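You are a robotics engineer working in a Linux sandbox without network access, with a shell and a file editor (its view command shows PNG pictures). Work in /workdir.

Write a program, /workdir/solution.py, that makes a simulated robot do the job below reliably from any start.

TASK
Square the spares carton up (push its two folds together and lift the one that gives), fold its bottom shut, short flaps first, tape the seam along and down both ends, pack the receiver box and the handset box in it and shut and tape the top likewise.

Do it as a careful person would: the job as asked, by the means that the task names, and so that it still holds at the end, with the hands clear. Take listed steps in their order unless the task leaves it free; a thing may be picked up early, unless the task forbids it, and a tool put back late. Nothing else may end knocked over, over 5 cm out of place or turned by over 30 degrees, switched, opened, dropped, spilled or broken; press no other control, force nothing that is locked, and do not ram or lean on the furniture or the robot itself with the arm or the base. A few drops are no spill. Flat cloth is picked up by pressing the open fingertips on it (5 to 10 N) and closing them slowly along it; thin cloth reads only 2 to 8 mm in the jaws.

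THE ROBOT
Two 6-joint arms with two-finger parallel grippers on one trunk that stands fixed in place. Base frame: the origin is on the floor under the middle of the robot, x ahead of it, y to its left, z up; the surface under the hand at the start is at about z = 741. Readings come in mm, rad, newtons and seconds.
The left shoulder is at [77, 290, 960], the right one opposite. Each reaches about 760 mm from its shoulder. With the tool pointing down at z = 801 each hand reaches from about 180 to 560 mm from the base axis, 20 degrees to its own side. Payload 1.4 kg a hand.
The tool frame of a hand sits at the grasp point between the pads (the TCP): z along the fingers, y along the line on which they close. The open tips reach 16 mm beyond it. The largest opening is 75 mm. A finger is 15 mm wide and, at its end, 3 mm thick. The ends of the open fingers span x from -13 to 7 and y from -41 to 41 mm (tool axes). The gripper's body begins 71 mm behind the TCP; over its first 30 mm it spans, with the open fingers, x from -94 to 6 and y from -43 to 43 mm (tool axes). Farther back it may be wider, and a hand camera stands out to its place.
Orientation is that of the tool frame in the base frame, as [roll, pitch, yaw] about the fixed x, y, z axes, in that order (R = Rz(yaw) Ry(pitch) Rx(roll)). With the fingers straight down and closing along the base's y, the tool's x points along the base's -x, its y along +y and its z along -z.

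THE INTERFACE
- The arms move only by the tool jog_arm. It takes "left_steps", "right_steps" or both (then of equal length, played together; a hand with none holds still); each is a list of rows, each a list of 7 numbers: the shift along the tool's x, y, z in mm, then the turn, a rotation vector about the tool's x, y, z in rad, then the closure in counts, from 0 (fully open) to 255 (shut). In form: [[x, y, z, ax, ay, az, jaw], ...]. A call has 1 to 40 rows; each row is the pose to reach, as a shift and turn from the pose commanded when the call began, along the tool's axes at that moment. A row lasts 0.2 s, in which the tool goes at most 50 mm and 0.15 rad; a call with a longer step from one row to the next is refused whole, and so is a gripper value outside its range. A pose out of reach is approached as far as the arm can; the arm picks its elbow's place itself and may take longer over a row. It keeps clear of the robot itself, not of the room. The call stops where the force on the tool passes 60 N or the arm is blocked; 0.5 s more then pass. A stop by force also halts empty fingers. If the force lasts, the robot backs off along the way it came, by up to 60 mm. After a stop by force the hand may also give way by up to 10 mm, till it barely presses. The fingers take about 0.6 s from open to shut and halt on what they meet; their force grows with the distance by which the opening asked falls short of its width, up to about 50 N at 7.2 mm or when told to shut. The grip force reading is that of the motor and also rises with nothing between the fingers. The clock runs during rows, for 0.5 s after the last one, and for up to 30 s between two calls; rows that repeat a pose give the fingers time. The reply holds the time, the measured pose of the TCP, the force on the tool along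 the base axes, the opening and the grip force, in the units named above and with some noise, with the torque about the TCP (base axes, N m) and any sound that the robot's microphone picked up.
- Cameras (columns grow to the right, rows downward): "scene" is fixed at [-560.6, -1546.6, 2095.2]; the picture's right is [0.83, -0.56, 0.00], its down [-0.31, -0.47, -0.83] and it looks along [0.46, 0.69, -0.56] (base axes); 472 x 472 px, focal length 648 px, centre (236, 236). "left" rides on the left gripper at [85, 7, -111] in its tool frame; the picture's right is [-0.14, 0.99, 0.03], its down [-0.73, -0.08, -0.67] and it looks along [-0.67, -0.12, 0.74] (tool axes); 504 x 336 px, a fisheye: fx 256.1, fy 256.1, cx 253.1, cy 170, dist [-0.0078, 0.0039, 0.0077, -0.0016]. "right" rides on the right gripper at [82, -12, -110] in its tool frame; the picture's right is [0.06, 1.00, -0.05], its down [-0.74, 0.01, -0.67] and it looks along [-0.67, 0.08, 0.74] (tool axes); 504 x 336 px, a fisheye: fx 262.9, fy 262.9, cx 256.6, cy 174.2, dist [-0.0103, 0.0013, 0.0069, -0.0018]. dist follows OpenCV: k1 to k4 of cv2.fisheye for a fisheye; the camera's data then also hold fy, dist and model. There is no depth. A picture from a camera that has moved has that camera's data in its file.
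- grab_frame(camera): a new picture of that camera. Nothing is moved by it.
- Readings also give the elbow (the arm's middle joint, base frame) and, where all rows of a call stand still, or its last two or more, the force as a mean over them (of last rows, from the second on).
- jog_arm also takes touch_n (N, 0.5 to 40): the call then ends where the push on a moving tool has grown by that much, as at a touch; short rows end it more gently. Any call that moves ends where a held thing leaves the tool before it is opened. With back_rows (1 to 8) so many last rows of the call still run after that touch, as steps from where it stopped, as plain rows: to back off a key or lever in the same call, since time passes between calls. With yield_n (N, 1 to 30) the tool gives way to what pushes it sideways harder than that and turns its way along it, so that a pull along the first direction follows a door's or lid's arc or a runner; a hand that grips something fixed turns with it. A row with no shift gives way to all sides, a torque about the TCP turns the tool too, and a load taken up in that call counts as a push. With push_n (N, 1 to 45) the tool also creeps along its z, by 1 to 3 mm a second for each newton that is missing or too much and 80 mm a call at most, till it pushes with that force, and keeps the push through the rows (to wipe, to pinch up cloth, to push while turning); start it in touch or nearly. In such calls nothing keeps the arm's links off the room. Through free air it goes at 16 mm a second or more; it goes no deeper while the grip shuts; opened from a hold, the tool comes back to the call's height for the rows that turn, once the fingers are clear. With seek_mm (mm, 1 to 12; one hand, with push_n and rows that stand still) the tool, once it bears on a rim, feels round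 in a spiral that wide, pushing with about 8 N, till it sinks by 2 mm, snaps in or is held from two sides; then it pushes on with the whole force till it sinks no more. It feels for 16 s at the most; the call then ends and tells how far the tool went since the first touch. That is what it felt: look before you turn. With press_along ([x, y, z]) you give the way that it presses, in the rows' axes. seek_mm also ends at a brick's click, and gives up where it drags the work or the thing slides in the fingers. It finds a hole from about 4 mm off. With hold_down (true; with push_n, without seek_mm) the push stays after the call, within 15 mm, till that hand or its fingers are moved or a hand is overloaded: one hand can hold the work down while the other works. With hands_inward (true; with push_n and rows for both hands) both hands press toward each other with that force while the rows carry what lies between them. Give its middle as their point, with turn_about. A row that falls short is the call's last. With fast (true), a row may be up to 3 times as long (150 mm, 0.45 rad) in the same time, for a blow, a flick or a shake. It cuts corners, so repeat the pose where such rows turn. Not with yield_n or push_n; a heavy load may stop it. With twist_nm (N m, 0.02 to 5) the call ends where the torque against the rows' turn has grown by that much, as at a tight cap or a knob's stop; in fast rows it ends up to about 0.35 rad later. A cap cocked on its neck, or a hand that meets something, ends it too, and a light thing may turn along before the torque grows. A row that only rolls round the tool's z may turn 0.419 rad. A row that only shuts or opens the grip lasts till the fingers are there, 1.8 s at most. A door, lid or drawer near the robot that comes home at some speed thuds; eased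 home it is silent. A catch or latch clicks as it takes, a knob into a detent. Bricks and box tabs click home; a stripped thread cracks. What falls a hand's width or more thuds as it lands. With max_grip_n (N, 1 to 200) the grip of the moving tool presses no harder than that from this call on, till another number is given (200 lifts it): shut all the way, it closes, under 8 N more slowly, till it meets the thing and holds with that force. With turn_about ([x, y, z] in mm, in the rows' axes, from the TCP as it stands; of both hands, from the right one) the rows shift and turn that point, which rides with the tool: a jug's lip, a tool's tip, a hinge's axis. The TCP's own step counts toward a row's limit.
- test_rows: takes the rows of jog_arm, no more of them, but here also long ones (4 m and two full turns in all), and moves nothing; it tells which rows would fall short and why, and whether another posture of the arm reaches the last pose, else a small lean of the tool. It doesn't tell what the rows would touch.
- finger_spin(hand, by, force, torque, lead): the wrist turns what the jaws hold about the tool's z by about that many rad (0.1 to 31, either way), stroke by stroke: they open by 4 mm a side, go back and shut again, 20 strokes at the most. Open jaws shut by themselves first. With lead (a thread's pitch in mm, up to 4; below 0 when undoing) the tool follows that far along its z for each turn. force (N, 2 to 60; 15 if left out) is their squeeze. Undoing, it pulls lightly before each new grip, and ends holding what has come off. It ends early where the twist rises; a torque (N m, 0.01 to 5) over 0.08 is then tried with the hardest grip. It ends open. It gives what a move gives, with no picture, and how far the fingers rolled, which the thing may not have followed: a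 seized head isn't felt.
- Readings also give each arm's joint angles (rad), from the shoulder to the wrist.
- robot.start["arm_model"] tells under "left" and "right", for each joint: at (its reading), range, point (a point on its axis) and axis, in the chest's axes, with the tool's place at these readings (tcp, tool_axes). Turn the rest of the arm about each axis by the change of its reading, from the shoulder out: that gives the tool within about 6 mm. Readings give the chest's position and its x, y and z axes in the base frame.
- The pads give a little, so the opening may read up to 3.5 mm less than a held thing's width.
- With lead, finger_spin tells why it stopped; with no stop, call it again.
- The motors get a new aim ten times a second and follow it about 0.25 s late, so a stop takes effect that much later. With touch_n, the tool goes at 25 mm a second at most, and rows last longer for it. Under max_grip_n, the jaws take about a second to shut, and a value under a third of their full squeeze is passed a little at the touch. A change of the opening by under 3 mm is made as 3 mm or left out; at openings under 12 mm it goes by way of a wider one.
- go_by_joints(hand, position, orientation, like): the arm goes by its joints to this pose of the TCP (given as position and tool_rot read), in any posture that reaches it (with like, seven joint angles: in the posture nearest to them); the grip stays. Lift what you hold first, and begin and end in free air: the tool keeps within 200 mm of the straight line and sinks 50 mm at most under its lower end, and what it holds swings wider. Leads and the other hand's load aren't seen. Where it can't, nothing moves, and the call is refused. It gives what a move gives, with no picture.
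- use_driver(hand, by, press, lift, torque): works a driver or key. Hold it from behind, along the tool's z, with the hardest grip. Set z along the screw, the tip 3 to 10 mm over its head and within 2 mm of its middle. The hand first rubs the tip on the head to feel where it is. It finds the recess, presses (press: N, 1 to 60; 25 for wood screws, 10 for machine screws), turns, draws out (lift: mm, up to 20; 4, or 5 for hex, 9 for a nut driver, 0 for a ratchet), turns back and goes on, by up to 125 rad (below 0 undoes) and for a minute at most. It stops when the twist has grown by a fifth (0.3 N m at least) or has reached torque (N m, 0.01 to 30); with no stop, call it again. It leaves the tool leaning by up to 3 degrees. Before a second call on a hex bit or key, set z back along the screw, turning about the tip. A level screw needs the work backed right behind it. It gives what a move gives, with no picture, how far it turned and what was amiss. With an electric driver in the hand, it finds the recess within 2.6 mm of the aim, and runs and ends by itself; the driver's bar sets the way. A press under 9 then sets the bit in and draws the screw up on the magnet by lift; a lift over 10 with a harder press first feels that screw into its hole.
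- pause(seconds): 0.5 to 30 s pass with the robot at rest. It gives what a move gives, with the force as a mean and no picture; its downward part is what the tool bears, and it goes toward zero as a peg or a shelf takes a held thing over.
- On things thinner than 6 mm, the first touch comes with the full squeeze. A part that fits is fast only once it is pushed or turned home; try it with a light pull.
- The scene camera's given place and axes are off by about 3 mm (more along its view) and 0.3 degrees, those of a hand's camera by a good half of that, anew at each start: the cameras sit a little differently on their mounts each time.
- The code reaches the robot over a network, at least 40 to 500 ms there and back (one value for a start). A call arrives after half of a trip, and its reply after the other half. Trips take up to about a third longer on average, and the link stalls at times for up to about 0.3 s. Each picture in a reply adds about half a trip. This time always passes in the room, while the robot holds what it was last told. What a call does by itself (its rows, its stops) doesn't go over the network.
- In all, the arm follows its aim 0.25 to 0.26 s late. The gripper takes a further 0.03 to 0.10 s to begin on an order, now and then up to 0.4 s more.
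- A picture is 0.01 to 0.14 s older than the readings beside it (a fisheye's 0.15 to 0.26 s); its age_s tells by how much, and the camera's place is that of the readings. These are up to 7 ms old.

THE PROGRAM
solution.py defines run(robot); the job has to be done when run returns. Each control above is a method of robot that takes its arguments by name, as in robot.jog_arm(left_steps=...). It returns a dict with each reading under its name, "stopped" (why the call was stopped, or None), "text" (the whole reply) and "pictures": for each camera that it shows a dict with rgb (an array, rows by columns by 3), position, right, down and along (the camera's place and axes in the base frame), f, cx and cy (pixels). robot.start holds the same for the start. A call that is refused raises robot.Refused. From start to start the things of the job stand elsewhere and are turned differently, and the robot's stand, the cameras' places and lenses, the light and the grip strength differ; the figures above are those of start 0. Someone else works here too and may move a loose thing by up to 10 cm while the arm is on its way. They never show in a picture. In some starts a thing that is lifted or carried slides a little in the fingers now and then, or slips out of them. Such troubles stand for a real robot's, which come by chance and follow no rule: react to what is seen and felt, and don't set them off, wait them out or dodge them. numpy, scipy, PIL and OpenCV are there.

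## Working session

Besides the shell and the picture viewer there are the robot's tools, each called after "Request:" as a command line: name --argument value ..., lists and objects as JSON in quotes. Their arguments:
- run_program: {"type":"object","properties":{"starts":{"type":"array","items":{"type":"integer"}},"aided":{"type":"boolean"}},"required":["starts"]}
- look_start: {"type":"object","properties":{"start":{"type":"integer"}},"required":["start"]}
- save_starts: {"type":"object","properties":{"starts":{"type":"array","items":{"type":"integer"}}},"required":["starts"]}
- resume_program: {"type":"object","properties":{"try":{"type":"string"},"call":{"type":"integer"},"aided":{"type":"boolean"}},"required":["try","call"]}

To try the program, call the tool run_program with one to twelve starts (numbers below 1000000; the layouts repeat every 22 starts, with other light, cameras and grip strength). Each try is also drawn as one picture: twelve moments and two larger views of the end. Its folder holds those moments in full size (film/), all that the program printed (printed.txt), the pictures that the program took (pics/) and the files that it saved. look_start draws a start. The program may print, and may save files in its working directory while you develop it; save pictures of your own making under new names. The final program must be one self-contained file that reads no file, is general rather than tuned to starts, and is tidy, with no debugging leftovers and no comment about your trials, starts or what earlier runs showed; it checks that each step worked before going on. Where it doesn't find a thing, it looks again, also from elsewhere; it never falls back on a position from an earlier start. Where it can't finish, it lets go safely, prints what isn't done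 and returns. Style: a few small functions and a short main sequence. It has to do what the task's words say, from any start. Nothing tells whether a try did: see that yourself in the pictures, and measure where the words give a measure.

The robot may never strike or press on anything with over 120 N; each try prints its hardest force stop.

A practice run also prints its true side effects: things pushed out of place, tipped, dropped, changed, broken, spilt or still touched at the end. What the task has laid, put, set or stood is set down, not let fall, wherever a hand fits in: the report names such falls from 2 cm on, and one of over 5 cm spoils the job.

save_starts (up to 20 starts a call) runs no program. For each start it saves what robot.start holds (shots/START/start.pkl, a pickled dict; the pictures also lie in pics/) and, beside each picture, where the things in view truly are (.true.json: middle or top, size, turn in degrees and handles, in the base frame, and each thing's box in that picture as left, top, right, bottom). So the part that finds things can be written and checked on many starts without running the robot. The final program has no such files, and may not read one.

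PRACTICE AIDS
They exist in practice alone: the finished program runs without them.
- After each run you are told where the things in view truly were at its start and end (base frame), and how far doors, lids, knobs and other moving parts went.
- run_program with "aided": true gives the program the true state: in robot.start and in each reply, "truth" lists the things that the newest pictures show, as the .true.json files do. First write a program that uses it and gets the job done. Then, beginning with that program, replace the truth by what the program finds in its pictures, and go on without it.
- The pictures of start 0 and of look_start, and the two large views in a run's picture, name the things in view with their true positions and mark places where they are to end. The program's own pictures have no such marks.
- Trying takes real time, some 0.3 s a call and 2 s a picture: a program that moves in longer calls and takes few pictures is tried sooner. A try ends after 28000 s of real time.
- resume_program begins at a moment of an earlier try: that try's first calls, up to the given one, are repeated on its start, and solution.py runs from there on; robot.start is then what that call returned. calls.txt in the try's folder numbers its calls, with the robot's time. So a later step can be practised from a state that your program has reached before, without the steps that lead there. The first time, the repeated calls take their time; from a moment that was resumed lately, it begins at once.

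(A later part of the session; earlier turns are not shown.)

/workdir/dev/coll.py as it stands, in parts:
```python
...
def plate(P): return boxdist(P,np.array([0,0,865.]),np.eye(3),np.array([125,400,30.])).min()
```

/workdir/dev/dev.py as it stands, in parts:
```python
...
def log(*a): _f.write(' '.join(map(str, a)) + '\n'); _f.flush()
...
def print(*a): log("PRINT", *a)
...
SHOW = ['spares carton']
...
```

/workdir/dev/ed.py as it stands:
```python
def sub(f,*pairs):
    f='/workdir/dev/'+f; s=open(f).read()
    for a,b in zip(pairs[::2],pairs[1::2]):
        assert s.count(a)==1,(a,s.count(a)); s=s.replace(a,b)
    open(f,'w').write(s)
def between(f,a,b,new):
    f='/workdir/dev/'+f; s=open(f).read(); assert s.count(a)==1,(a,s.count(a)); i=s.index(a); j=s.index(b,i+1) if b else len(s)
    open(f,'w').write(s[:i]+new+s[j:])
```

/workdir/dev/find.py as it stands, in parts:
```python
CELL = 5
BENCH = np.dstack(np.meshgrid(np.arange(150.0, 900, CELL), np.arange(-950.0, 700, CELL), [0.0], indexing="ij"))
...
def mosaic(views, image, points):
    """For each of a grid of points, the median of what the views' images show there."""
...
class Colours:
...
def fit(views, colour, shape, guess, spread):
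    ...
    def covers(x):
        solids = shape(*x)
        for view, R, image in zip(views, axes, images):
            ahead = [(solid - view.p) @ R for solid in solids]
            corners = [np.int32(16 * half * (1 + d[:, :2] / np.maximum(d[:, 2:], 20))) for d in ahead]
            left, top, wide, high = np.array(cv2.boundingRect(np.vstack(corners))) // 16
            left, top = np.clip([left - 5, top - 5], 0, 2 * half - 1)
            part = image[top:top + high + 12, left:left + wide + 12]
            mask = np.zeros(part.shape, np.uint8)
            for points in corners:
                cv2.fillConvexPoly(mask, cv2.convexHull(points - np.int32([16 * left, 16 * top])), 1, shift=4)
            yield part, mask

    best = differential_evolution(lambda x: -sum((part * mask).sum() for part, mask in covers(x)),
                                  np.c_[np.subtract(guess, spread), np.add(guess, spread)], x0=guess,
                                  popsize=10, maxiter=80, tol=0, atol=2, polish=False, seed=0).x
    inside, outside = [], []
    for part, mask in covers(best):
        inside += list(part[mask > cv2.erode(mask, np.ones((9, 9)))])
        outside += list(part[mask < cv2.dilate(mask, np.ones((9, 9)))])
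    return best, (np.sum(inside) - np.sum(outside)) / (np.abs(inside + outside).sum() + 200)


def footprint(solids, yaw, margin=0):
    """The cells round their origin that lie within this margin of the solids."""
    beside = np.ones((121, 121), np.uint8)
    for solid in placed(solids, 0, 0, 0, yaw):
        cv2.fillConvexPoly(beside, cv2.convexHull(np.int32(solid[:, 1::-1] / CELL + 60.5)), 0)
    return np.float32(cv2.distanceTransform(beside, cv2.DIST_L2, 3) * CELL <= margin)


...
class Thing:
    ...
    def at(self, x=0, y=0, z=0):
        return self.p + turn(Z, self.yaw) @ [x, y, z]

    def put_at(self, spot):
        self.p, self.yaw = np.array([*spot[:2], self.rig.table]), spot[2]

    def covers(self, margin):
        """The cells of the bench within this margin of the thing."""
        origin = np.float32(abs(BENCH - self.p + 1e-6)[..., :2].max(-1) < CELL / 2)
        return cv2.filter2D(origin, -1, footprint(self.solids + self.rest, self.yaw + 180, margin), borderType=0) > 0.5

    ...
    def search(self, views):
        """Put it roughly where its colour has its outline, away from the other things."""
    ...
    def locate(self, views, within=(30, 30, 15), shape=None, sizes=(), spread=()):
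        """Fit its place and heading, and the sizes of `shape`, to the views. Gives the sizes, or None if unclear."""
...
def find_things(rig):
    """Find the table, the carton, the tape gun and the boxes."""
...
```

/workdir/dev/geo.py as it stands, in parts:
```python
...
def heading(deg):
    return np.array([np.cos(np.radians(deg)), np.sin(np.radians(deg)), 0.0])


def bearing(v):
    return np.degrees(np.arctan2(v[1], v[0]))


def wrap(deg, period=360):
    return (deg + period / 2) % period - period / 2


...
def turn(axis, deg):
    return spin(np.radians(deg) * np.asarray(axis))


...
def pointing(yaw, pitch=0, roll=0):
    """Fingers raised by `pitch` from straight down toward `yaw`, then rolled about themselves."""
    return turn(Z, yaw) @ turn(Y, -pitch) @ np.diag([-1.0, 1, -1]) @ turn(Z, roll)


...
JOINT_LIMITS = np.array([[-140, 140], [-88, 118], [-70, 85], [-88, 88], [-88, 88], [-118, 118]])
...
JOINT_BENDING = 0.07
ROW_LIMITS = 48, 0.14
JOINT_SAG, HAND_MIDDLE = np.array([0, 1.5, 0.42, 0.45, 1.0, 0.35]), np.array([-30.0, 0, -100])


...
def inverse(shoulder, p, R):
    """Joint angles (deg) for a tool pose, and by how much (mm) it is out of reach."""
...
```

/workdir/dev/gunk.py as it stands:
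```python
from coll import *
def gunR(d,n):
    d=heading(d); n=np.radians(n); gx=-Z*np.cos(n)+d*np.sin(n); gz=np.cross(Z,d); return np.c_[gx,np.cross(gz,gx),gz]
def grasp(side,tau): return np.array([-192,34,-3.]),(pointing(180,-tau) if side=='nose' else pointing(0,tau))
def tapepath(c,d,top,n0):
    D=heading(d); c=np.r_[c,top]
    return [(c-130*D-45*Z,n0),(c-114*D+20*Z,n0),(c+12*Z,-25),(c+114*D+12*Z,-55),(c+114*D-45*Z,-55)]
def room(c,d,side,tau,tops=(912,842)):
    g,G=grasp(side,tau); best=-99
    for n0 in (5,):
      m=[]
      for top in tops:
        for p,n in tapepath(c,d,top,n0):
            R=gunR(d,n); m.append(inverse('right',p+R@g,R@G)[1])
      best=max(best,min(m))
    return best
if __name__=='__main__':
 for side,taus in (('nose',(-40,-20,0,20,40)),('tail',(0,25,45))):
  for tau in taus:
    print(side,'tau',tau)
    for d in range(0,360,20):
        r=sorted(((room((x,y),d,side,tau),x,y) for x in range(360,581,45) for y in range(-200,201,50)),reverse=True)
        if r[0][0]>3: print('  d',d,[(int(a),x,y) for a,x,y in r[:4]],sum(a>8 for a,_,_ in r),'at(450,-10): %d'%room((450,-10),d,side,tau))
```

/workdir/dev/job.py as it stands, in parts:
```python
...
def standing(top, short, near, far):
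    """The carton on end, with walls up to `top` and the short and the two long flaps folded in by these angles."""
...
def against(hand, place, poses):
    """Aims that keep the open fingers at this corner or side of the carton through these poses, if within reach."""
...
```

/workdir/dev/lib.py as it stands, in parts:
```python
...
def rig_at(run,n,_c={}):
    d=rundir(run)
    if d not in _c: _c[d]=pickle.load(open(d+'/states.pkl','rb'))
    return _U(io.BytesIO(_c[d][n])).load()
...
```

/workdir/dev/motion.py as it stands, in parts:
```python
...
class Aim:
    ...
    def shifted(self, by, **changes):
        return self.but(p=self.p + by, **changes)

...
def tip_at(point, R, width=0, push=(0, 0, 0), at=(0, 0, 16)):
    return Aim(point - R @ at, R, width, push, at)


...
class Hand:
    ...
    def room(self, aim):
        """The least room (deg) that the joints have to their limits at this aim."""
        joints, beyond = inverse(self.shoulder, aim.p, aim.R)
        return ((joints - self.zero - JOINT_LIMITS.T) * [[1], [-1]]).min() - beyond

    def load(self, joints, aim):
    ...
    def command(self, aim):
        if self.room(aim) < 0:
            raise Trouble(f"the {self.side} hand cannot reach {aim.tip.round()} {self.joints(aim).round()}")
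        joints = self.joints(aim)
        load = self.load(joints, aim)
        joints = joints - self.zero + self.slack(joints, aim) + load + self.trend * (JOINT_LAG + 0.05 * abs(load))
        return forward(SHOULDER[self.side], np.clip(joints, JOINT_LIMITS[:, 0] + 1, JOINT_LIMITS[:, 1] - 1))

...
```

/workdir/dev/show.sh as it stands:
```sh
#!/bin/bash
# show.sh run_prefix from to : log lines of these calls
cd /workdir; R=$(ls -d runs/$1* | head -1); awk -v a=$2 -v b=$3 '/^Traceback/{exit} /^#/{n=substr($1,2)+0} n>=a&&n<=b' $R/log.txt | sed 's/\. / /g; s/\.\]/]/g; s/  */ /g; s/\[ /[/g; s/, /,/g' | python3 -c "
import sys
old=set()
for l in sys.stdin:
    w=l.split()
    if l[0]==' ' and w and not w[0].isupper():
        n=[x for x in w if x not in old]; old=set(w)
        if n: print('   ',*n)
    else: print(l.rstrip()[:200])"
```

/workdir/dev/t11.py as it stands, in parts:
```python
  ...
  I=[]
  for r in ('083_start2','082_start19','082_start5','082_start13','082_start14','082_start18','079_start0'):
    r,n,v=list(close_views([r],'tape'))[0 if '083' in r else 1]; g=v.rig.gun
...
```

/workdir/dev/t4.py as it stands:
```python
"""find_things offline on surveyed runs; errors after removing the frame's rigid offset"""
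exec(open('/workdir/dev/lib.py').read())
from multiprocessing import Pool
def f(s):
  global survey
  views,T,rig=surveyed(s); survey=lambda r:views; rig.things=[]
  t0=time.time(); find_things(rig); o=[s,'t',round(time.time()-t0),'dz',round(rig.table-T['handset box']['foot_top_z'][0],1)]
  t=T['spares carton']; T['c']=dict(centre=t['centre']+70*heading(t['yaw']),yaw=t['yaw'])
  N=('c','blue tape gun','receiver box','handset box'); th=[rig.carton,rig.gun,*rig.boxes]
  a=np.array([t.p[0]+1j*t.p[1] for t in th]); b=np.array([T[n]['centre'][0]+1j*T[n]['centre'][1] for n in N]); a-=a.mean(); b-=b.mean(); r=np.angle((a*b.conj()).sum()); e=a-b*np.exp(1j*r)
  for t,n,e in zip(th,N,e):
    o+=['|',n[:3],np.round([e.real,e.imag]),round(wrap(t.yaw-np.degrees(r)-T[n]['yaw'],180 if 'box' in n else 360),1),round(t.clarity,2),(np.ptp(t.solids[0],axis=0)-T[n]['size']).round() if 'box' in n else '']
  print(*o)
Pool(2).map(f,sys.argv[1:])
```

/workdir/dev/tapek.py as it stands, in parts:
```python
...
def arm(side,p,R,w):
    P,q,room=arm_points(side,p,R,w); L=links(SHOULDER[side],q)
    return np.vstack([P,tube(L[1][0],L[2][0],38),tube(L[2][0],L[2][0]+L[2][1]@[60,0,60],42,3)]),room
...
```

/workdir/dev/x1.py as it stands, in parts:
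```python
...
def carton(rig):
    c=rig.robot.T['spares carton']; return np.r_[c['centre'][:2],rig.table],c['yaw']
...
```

View /workdir/v/a.png

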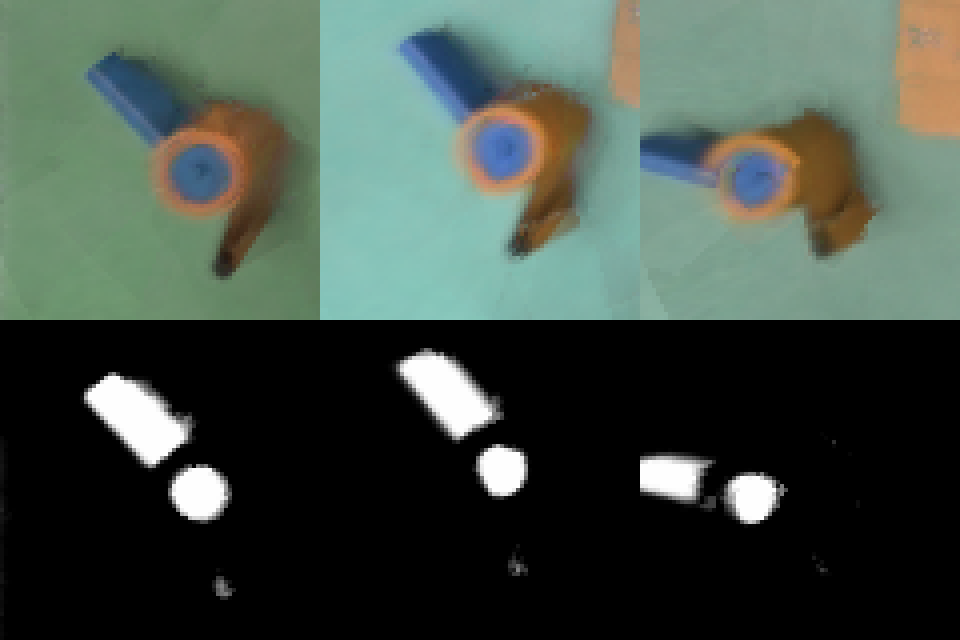

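```bash
cd /workdir/dev && cat ed.py all.sh go.sh m.py m_all.py && python3 - <<'E'
from ed import *
between('find.py','    def search(self, views):','    def locate(self','''    def search(self, views):
        """Put it roughly where its colour has its outline and the rest of it is brown, away from the other things."""
        points = BENCH + (self.rig.table + 0.7 * np.vstack(self.solids)[:, 2].max()) * Z
        own, brown = cells = np.nan_to_num([mosaic(views, getattr(self.rig.colours, colour), points)
                                            for colour in (self.colour, "card")]).clip(0)
        for other in set(self.rig.things) - {self}:
            cells[:, other.covers(15)] = 0

        def score(yaw):
            inner, near, far = (footprint(self.solids, yaw, margin) for margin in (0, 25, 45))
            return cv2.filter2D(own, -1, inner + near - far) + cv2.filter2D(brown, -1, footprint(self.rest, yaw) / 3)

        scores = np.array([score(yaw) for yaw in range(0, 360, 5)])
        step, row, column = np.unravel_index(scores.argmax(), scores.shape)
        self.p, self.yaw = BENCH[row, column] + self.rig.table * Z, wrap(5 * step)

''')
E
sed -n '/def search/,/def locate/p' find.py
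```

```text
def sub(f,*pairs):
    f='/workdir/dev/'+f; s=open(f).read()
    for a,b in zip(pairs[::2],pairs[1::2]):
        assert s.count(a)==1,(a,s.count(a)); s=s.replace(a,b)
    open(f,'w').write(s)
def between(f,a,b,new):
    f='/workdir/dev/'+f; s=open(f).read(); assert s.count(a)==1,(a,s.count(a)); i=s.index(a); j=s.index(b,i+1) if b else len(s)
    open(f,'w').write(s[:i]+new+s[j:])
#!/bin/bash
# build the whole job with logging (no dry run)
cd /workdir; python3 dev/build.py ${1:-m_all.py} && python3 -m pyflakes solution.py 2>/dev/null | grep -i undefined; true
#!/bin/bash
# go.sh run call [dry tweaks]: build dev/m.py for a resume; spoil solution.py if the dry run fails
cd /workdir; python3 dev/build.py m.py $1 $2 || echo "fail (" > solution.py
O=$(python3 dev/dry.py "$@" 2>&1); if [ -n "$O" ]; then grep -E "line .* in|Trouble|Error" /tmp/dry/log.txt | tail -n 7; echo "$O" | tail -n 1; cp solution.py /tmp/dry/solution.py; echo "fail (" > solution.py; fi
cat /tmp/dry/warn.txt
def main(rig):
    attempt(rig, tumble, 241, 146, (-44, 80))
    job(rig,2)
SHOW+=['receiver box','handset box','blue tape gun']
def main(rig): job(rig)
    def search(self, views):
        """Put it roughly where its colour has its outline and the rest of it is brown, away from the other things."""
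        points = BENCH + (self.rig.table + 0.7 * np.vstack(self.solids)[:, 2].max()) * Z
        own, brown = cells = np.nan_to_num([mosaic(views, getattr(self.rig.colours, colour), points)
                                            for colour in (self.colour, "card")]).clip(0)
        for other in set(self.rig.things) - {self}:
            cells[:, other.covers(15)] = 0

        def score(yaw):
            inner, near, far = (footprint(self.solids, yaw, margin) for margin in (0, 25, 45))
            return cv2.filter2D(own, -1, inner + near - far) + cv2.filter2D(brown, -1, footprint(self.rest, yaw) / 3)

        scores = np.array([score(yaw) for yaw in range(0, 360, 5)])
        step, row, column = np.unravel_index(scores.argmax(), scores.shape)
        self.p, self.yaw = BENCH[row, column] + self.rig.table * Z, wrap(5 * step)

    def locate(self, views, within=(30, 30, 15), shape=None, sizes=(), spread=()):
```

```bash
cd /workdir/dev && python3 - <<'E'
from ed import *
between('find.py','    inside, outside = [], []','def footprint','''    votes = []
    for part, mask in covers(best):
        depth = cv2.distanceTransform(mask, cv2.DIST_L2, 3) - cv2.distanceTransform(1 - mask, cv2.DIST_L2, 3)
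        votes += list((part * np.sign(depth))[abs(abs(depth) - 4.5) < 2])
    return best, np.sum(votes) / (np.abs(votes).sum() + 200)


''')
sub('find.py','np.clip([left - 5, top - 5], 0, 2 * half - 1)','np.clip([left - 7, top - 7], 0, 2 * half - 1)','image[top:top + high + 12, left:left + wide + 12]','image[top:top + high + 16, left:left + wide + 16]')
E
nproc; time python3 t4.py 084_start1 084_start3 084_start4 084_start6 084_start7 084_start8 084_start9 084_start16
```

```text
2/workdir/dev/find.py:112: RuntimeWarning: overflow encountered in multiply
  return np.float32(cv2.distanceTransform(beside, cv2.DIST_L2, 3) * CELL <= margin)
/workdir/dev/find.py:112: RuntimeWarning: overflow encountered in multiply
  return np.float32(cv2.distanceTransform(beside, cv2.DIST_L2, 3) * CELL <= margin)

real	1m56.692s
user	3m46.563s
sys	0m1.653s
```

```bash
cd /workdir && dev/show.sh 084_start4 76 82 | cut -c1-260; echo; dev/show.sh 084_start3 222 272 | cut -c1-200
```

```text
#78 shove 157 L [230 -24 818] e [-1 -1 0] w75 R [506 -320 818] e [-1 0 0] w75
    spa[360,-103,738]y-82t0 rec[420,351,753]y-179t0 han[416,437,750]y-179t0 blu[540,-496,765]y19t0
#79 shove 159 L [329 116 818] e [-103 -141 -76] w75 f [5 9 31] R [561 -216 818] e [-56 -102 -80] w75 f [-11 1 21] TEXT left hand out of reach,approached as far as the arm can: row 7 (row 7: the arm wo
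#80 anchor 160
#81 anchor 161
PRINT Trying again: a move was stopped.
WHERE slide:shove(rig,spot) shove:rig.move(ways,70)

#222 lay_tape 546 R [586 -186 975] e [-2 -1 2] w22
    lB=93 lW=87 rB=92 spa[424,-154,866]y-34t90 rec[664,327,762]y3t0 han[495,327,759]y-176t0 blu[641,-231,1116]y129t92
#223 put 552 R [476 -609 1061] e [-3 -2 1] w22
    blu[512,-566,1059]y44t26
#224 put 556 R [476 -609 766] e [0 -3 5] w22
    blu[511,-564,776]y54t6
#225 put 558 R [476 -609 768] e [0 -1 2] w75
    blu[515,-566,773]y55t0
#226 put 560 R [484 -597 919] e [-1 -1 0] w75
#227 see_carton 565 L [431 207 1280] e [1 0 -2] w0 R [429 -175 1277] e [1 -1 -1] w0
    lB=93 lW=87 rB=92
    rB=92
 SEEN carton [465.8 -95.4] -36.9 err [-3.7 -3.4] -5.4 clarity 0.85
 SIZES [90 82.8 84.8]
== packing the boxes
#232 see_carton 572 L [431 207 1280] e [1 0 -2] w0 R [429 -175 1277] e [1 -1 -1] w0
 SEEN carton [465.4 -95.2] -37.3 err [-4.1 -3.2] -5.8 clarity 0.85
#235 shove 579 L [429 20 945] e [-1 1 0] w75 R [502 -211 945] e [-1 0 -1] w75
    blu[515,-566,773]y55t0
#236 shove 586 L [455 111 945] e [-1 1 -4] w75 R [465 -131 945] e [-1 0 -1] w75
    spa[402,-61,866]y-48t90
#237 see_carton 593 L [431 207 1280] e [1 1 -1] w0 R [429 -175 1277] e [-1 -1 1] w0
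    rW=87
 SEEN carton [459.5 -12.7] -49.9 err [2 1.8] -2.2 clarity 0.86
#240 shove 600 L [449 108 945] e [-1 1 -1] w75 R [470 -133 945] e [1 0 1] w75
    blu[515,-566,773]y55t0
#241 shove 606 L [481 109 945] e [0 2 -2] w75 R [439 -129 945] e [0 -1 -1] w75
    spa[395,-45,866]y-61t90
#242 see_carton 614 L [431 207 1280] e [-1 1 2] w0 R [429 -175 1277] e [-3 -1 3] w0
 SEEN carton [461.7 -11.2] -62.9 err [1.7 1.8] -1.7 clarity 0.86
#245 shove 620 R [445 -131 945] e [1 0 0] w75
#246 shove 626 R [444 -130 945] e [0 1 0] w75
    spa[398,-38,866]y-61t90
#247 see_carton 632 L [431 207 1280] e [-1 1 2] w0 R [429 -175 1277] e [-2 0 2] w0
 SEEN carton [465 -3.7] -63.7 err [2 2.3] -2.5 clarity 0.86
#250 shove 640 L [484 116 945] e [1 1 0] w75
#251 shove 645 L [481 113 945] e [0 0 -1] w75
    spa[399,-53,866]y-58t90
#252 see_carton 652 L [431 207 1280] e [2 2 1] w0 R [429 -175 1277] e [-2 0 2] w0
 SEEN carton [463.8 -17.7] -61.1 err [1.3 0.8] -2.9 clarity 0.85
#255 shove 659 R [450 -138 945] e [0 0 0] w75
    blu[515,-566,773]y55t0
#256 shove 664 R [448 -134 945] e [-1 1 -1] w75
    spa[401,-45,866]y-58t90
#257 see_carton 670 L [431 207 1280] e [2 2 0] w0 R [429 -175 1277] e [-2 0 3] w0
 SEEN carton [466.2 -8.2] -59.9 err [1.7 1.8] -1.5 clarity 0.86
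#260 shove 678 L [477 112 945] e [0 1 0] w73
#261 shove 684 L [474 111 945] e [1 1 0] w73
    spa[400,-59,866]y-56t90
#262 see_carton 691 L [431 207 1280] e [2 1 2] w0 R [429 -175 1277] e [-2 0 3] w0
 SEEN carton [463.6 -20 ] -58.6 err [1.6 2 ] -2.0 clarity 0.85
#265 shove 698 R [455 -141 945] e [1 -1 0] w75
    blu[515,-566,773]y55t0
#266 shove 703 R [454 -136 945] e [-1 1 0] w75
    spa[403,-48,866]y-56t90
#267 see_carton 710 L [431 207 1280] e [2 1 2] w0 R [429 -175 1277] e [-2 0 1] w0
 SEEN carton [466.6 -9.1] -58.4 err [2.1 1.4] -2.2 clarity 0.85
#270 shove 717 L [474 112 945] e [0 1 -1] w75
#271 shove 722 L [471 111 945] e [0 2 -1] w75
    spa[401,-60,866]y-55t90
PRINT Trying again: the carton does not slide.
WHERE slide:raise Trouble("the carton does not slide")
```

```bash
cd /workdir/dev && sed -i 's/  print(\*o)/  print(*o,flush=True)/' t4.py && python3 - <<'E'
from ed import *
sub('find.py','cv2.distanceTransform(beside, cv2.DIST_L2, 3) * CELL <= margin','cv2.distanceTransform(beside, cv2.DIST_L2, 3) <= margin / CELL')
E
cat > t12.py <<'E'
exec(open('lib.py').read())
rig=rig_at('084_start3',245); c=rig.carton; print(c.p,c.yaw,rig.table,[h.zero for h in rig.hands])
size = np.vstack([solid for solid in c.solids if solid[:, 2].min() < 1]).max(0); print(size)
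for place in (X+Y,X-Y,X):
  for h in rig.hands:
    pl=-h.sign*place
    for pitch in (50,35,20,10):
      o=[]
      for roll in (0,180):
        for yaw in (-60,-75,-90):
            inward=heading(yaw+bearing(-pl)); point=[460,-10,rig.table+size[2]-45]+turn(Z,yaw)@(size*pl)
            a=tip_at(point+(28 if pl[:2].all() else -7)*inward,pointing(bearing(inward),pitch,roll),75,2*inward); o.append(round(h.room(a)))
      print(place,h.side,pitch,o)
E
python3 t12.py; cd ..; dev/show.sh 084_start3 364 420 | grep -v "look_round\|survey" | cut -c1-160 | head -40;  dev/show.sh 084_start9 225 250 | cut -c1-160 | grep -A6 "== packing"
```

```text
[461.7 -11.2 742.3] -62.90603814480902 742.3003145485733 [array([-0.1,  0.8, -0.7, -5.7, -4.1,  1.9]), array([-1.8,  0.4, -0.1, -0.9, -0.2, -1.1])]
[103.  74. 168.]
[1. 1. 0.] left 50 [46, 41, 43, -31, -52, -52]
[1. 1. 0.] left 35 [63, 59, 61, -28, -51, -51]
[1. 1. 0.] left 20 [42, 45, 44, -28, -51, -51]
[1. 1. 0.] left 10 [27, 29, 28, -29, -51, -51]
[1. 1. 0.] right 50 [-207, -162, -106, -244, -192, -128]
[1. 1. 0.] right 35 [-153, -113, -65, -200, -152, -93]
[1. 1. 0.] right 20 [-97, -63, -28, -150, -108, -59]
[1. 1. 0.] right 10 [-60, -31, -3, -113, -78, -38]
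[ 1. -1.  0.] left 50 [19, -39, -114, 19, -51, -135]
[ 1. -1.  0.] left 35 [19, -18, -77, 20, -29, -102]
[ 1. -1.  0.] left 20 [15, -3, -46, 18, -14, -72]
[ 1. -1.  0.] left 10 [11, 0, -28, 16, -4, -54]
[ 1. -1.  0.] right 50 [44, 49, 39, 1, -22, -44]
[ 1. -1.  0.] right 35 [51, 64, 55, 2, -19, -42]
[ 1. -1.  0.] right 20 [36, 45, 50, -1, -20, -42]
[ 1. -1.  0.] right 10 [26, 31, 35, -3, -22, -43]
[1. 0. 0.] left 50 [46, 52, 44, -33, -10, 16]
[1. 0. 0.] left 35 [62, 53, 35, -30, -8, 13]
[1. 0. 0.] left 20 [42, 35, 24, -31, -9, 10]
[1. 0. 0.] left 10 [28, 23, 16, -32, -12, 7]
[1. 0. 0.] right 50 [-60, 8, 38, -75, 7, 28]
[1. 0. 0.] right 35 [-31, 14, 36, -48, 14, 23]
[1. 0. 0.] right 20 [-8, 15, 29, -26, 16, 18]
[1. 0. 0.] right 10 [2, 15, 23, -15, 16, 14]
#364 shove 948 R [459 -135 945] e [-1 0 -1] w75
    lB=93 lW=87 rB=92 rW=87 spa[400,-54,866]y-52t90 rec[664,327,762]y3t0 han[495,327,759]y-176t0 blu[515,-566,773]y55t0
PRINT Trying again: the carton does not slide.
WHERE slide:raise Trouble("the carton does not slide")
#366 let_go 950 L [432 208 1284] e [0 1 4] w20
#367 let_go 951 L [417 230 1297] e [2 1 0] w20
#368 let_go 952 R [458 -135 944] e [-1 0 0] w75
#369 let_go 954 R [455 -152 1012] e [-1 0 0] w75
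    blu[515,-566,773]y55t0
    lB=93 lW=87
    spa[400,-54,866]y-52t90
    rW=87
    rB=92
    blu[515,-566,773]y55t0
    lB=93
    rB=92
    lB=93 lW=87 rB=92 rW=87
    rB=92
    rW=87
    blu[515,-566,773]y55t0
 SEEN tape gun [496.9 -566.9] 54.6 err [-18.1 -0.9] -0.4 clarity 0.78
 SEEN handset box [508.2 330.4] 1.7 err [13.2 3.4] -2.3 clarity 0.81
 SEEN receiver box [673.7 325 ] 1.9 err [9.7 -2 ] -1.1 clarity 0.78
#418 see_carton 1028 L [431 207 1280] e [1 0 -1] w0 R [429 -175 1277] e [4 -2 0] w0
 SEEN carton [460.5 -9.9] -54.0 err [2 2.1] -2.0 clarity 0.86
== packing the boxes
#231 see_carton 567 L [453 190 1272] e [-2 -2 -2] w0 R [448 -190 1280] e [-1 -1 -1] w0
 SEEN carton [468.8 -89.2] -36.8 err [1.8 0.8] -0.6 clarity 0.87
#234 shove 574 L [432 26 945] e [0 0 -5] w75 R [506 -204 945] e [-2 1 -2] w73
    lW=87 blu[494,-559,771]y55t0
#235 shove 583 L [515 98 945] e [-1 0 0] w75 R [405 -118 945] e [-1 -1 1] w73
    spa[384,-27,864]y-79t90
```

```bash
cd /workdir/dev && sed -n 1,18p tapek.py | cut -c1-260; cat > t12.py <<'E'
exec(open('lib.py').read())
from tapek import arm,plate
rig=rig_at('084_start4',78); a=rig.left.aim; print(rig.carton.p,rig.carton.yaw,a.tip,a.R,rig.left.zero)
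for dz in (0,-40,-60,-80):
    b=a.shifted(dz*Z); p,R=rig.left.command(b); print(dz,p,plate(arm('left',p,R,75)[0]),[ (p+R@q).round() for q in ((-94,0,-71),(-135,0,-130),(85,0,-111),(100,0,-111))])
E
python3 t12.py; grep -h "robot's body" ../runs/0*/log.txt | sed 's/TEXT.*short by/ /' | cut -c1-150 | head -20
```

```text
from coll import *
from gunk import gunR
from scipy.spatial import cKDTree
def tube(a,b,r,n=8):
    e=unit(b-a); p=unit(np.cross(e,[.1,.2,1])); q=np.cross(e,p)
    return np.array([c+r*(np.cos(t)*p+np.sin(t)*q) for c in np.linspace(a,b,n) for t in np.arange(8)*np.pi/4])
def arm(side,p,R,w):
    P,q,room=arm_points(side,p,R,w); L=links(SHOULDER[side],q)
    return np.vstack([P,tube(L[1][0],L[2][0],38),tube(L[2][0],L[2][0]+L[2][1]@[60,0,60],42,3)]),room
GUN=np.array([[x,34+y,z] for x in range(-295,-160,20) for y in(-11,11) for z in(-17,17)]+[[-106+54*np.cos(t),59.5+54*np.sin(t),z] for t in np.arange(16)*np.pi/8 for z in(-29,0,29)]+[[x,y,z] for x,y in((10,0),(0,-11),(-12,26),(-40,0),(-80,0),(-120,0),(-160,20))
POLE=tube(np.array([0,0,900.]),np.array([0,0,1500.]),20,30)
def dist(A,B): return cKDTree(A).query(B)[0].min()
def score(c,d,tau,hu=-10,lean=28,pitch=25,v=False):
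    D=heading(d); G=pointing(180,-tau); g=np.array([-192,34,-3.]); V=heading(d-90); o=[]
    for top in (915,835):
        C=np.r_[c,top]; R=turn(D,lean)@pointing(d+180,pitch); H,hr=arm('left',C-hu*D+50*V-R@[0,0,16],R,0)
        R=pointing(d+180,33); H1,hr1=arm('left',C+60*D-R@[0,0,16],R,36)
        for i,(p,n) in enumerate([(C-135*D-45*Z,8),(C-114*D+22*Z,8),(C-20*D+12*Z,8),(C-20*D+12*Z,8),(C+40*D+12*Z,-25),(C+100*D+20*Z,-55),(C+125*D,-55),(C+114*D-45*Z,-55),(C+120*D-45*Z,-35)]):
[ 368.  -172.2  736.5] -81.92951400678533 [229.6 -24.4 818.5] [[-0.8  0.6  0. ]
 [ 0.6  0.8 -0. ]
 [ 0.  -0.  -1. ]] [ 0.2  0.6 -0.3 -1.1 -2.1 -2.1]
0 [231.5 -24.1 828.8] 38.82436808745519 [array([302., -87., 900.]), array([ 331., -116.,  959.]), array([163.,  27., 940.]), array([152.,  36., 940.])]
-40 [231.4 -24.1 788.9] 13.995615821487018 [array([301., -87., 860.]), array([ 331., -115.,  919.]), array([163.,  27., 900.]), array([152.,  36., 900.])]
-60 [231.4 -24.1 769. ] 5.924695045287308 [array([301., -87., 840.]), array([ 331., -115.,  899.]), array([163.,  27., 880.]), array([152.,  36., 880.])]
-80 [231.4 -24.1 749.1] 5.888342605929381 [array([301., -87., 820.]), array([ 331., -115.,  879.]), array([163.,  27., 860.]), array([152.,  36., 860.])]
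#39 jog_ 57.2 L [237. 227. 987.] e [10.4  0.8 -6.1] [ 1.  0. -1.] w0 f [-18.6  20.2  10.5] R [ 237. -227.  987.] e [ 9.6  0.3 -5. ] [-1. -0.  1.] w0 f
#39 jog_ 64.5 L [237. 227. 987.] e [ 9.7 -1.7 -3.6] [ 0. -0. -0.] w0 f [-23.   25.6  11.9] R [ 237. -227.  987.] e [10.7  0.2 -3.8] [ 0. -0.  1.] w0 f
#79 shove 159 L [329. 116. 818.] e [-103 -141  -76] w75 f [ 5  9 31] R [ 561. -216.  818.] e [ -56 -102  -80] w75 f [-11   1  21]   5.0 mm and 0.0 rad
#139 shove 254 L [329. 116. 818.] e [-103 -141  -75] w75 f [ 5  9 30] R [ 561. -216.  818.] e [ -56 -101  -80] w75 f [-11   1  22]   5.0 mm and 0.0 ra
#199 shove 349 L [329. 116. 818.] e [-103 -143  -75] w75 f [ 5  9 30] R [ 561. -216.  818.] e [ -53 -100  -81] w75 f [-10   1  21]   4.0 mm and 0.0 ra
#259 shove 445 L [329. 116. 818.] e [-103 -140  -75] w75 f [ 5  9 30] R [ 561. -216.  818.] e [ -56 -103  -79] w75 f [-11   1  21]   5.0 mm and 0.0 ra
```

```bash
cd /workdir/dev && python3 - <<'E'
from ed import *
sub('motion.py','''        """The least room (deg) that the joints have to their limits at this aim."""
        joints, beyond = inverse(self.shoulder, aim.p, aim.R)
        return ((joints - self.zero - JOINT_LIMITS.T) * [[1], [-1]]).min() - beyond
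''','''        """The least room that the joints have to their limits (deg), or the hand to the trunk (mm), at this aim."""
        joints, beyond = inverse(self.shoulder, aim.p, aim.R)
        clear = (aim.p + HAND_BULGES @ aim.R.T - TRUNK_EDGE).max(1).min()
        return min(((joints - self.zero - JOINT_LIMITS.T) * [[1], [-1]]).min() - beyond, clear)
''')
sub('geo.py','ROW_LIMITS = 48, 0.14\n','ROW_LIMITS = 48, 0.14\nHAND_BULGES, TRUNK_EDGE = np.array([[85, 0, -111], [-110, 0, -150]]), np.array([170, np.inf, 925])\n')
E
cat > t12.py <<'E'
exec(open('lib.py').read())
for run,n in (('084_start3',245),('084_start9',234),('082_start18',200)):
  rig=rig_at(run,n); c=rig.carton; c.solids=standing(173,90,90,90)
  for x,y in ((460,-10),(440,-10),(425,-10),(440,-30)):
    o=[]
    for place in (X-Y,X):
        ok=[yaw for yaw in range(-20,-125,-3) if all(against(h,-h.sign*place,[(x,y,yaw)]) for h in rig.hands)]; o.append((ok[0],ok[-1]))
    r=[]
    for yaw in (-75,-90,-100):
        c.put_at((x,y,yaw)); r.append(min(round(h.room(tip_at(c.at(0,-52,140+up)-(104+gap)*h.sign*heading(yaw),pointing(yaw+90-80*h.sign,78,-h.sign*55)))) for h in rig.hands for gap,up in((30,0),(0,0))))
    print(run,x,y,o,r)
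E
python3 t12.py; cat > m.py <<'E'
def main(rig): find_things(rig); log('DONE')
SHOW+=['blue tape gun']
E
cd ..; dev/all.sh m.py
```

```text
084_start3 460 -10 [(-29, -68), (-65, -107)] [-9, 10, 14]
084_start3 440 -10 [(-20, -74), (-56, -113)] [-5, 10, 14]
084_start3 425 -10 [(-20, -80), (-50, -116)] [-2, 10, 14]
084_start3 440 -30 [(-20, -71), (-56, -110)] [-13, 10, 14]
084_start9 460 -10 [(-20, -86), (-56, -119)] [4, 11, 11]
084_start9 440 -10 [(-20, -95), (-50, -122)] [8, 11, 11]
084_start9 425 -10 [(-20, -98), (-41, -122)] [10, 10, 11]
084_start9 440 -30 [(-20, -89), (-44, -122)] [-1, 9, 11]
082_start18 460 -10 [(-20, -83), (-56, -119)] [3, 12, 10]
082_start18 440 -10 [(-20, -92), (-47, -122)] [7, 12, 10]
082_start18 425 -10 [(-20, -95), (-41, -122)] [9, 12, 10]
082_start18 440 -30 [(-20, -86), (-44, -122)] [-2, 11, 10]
```

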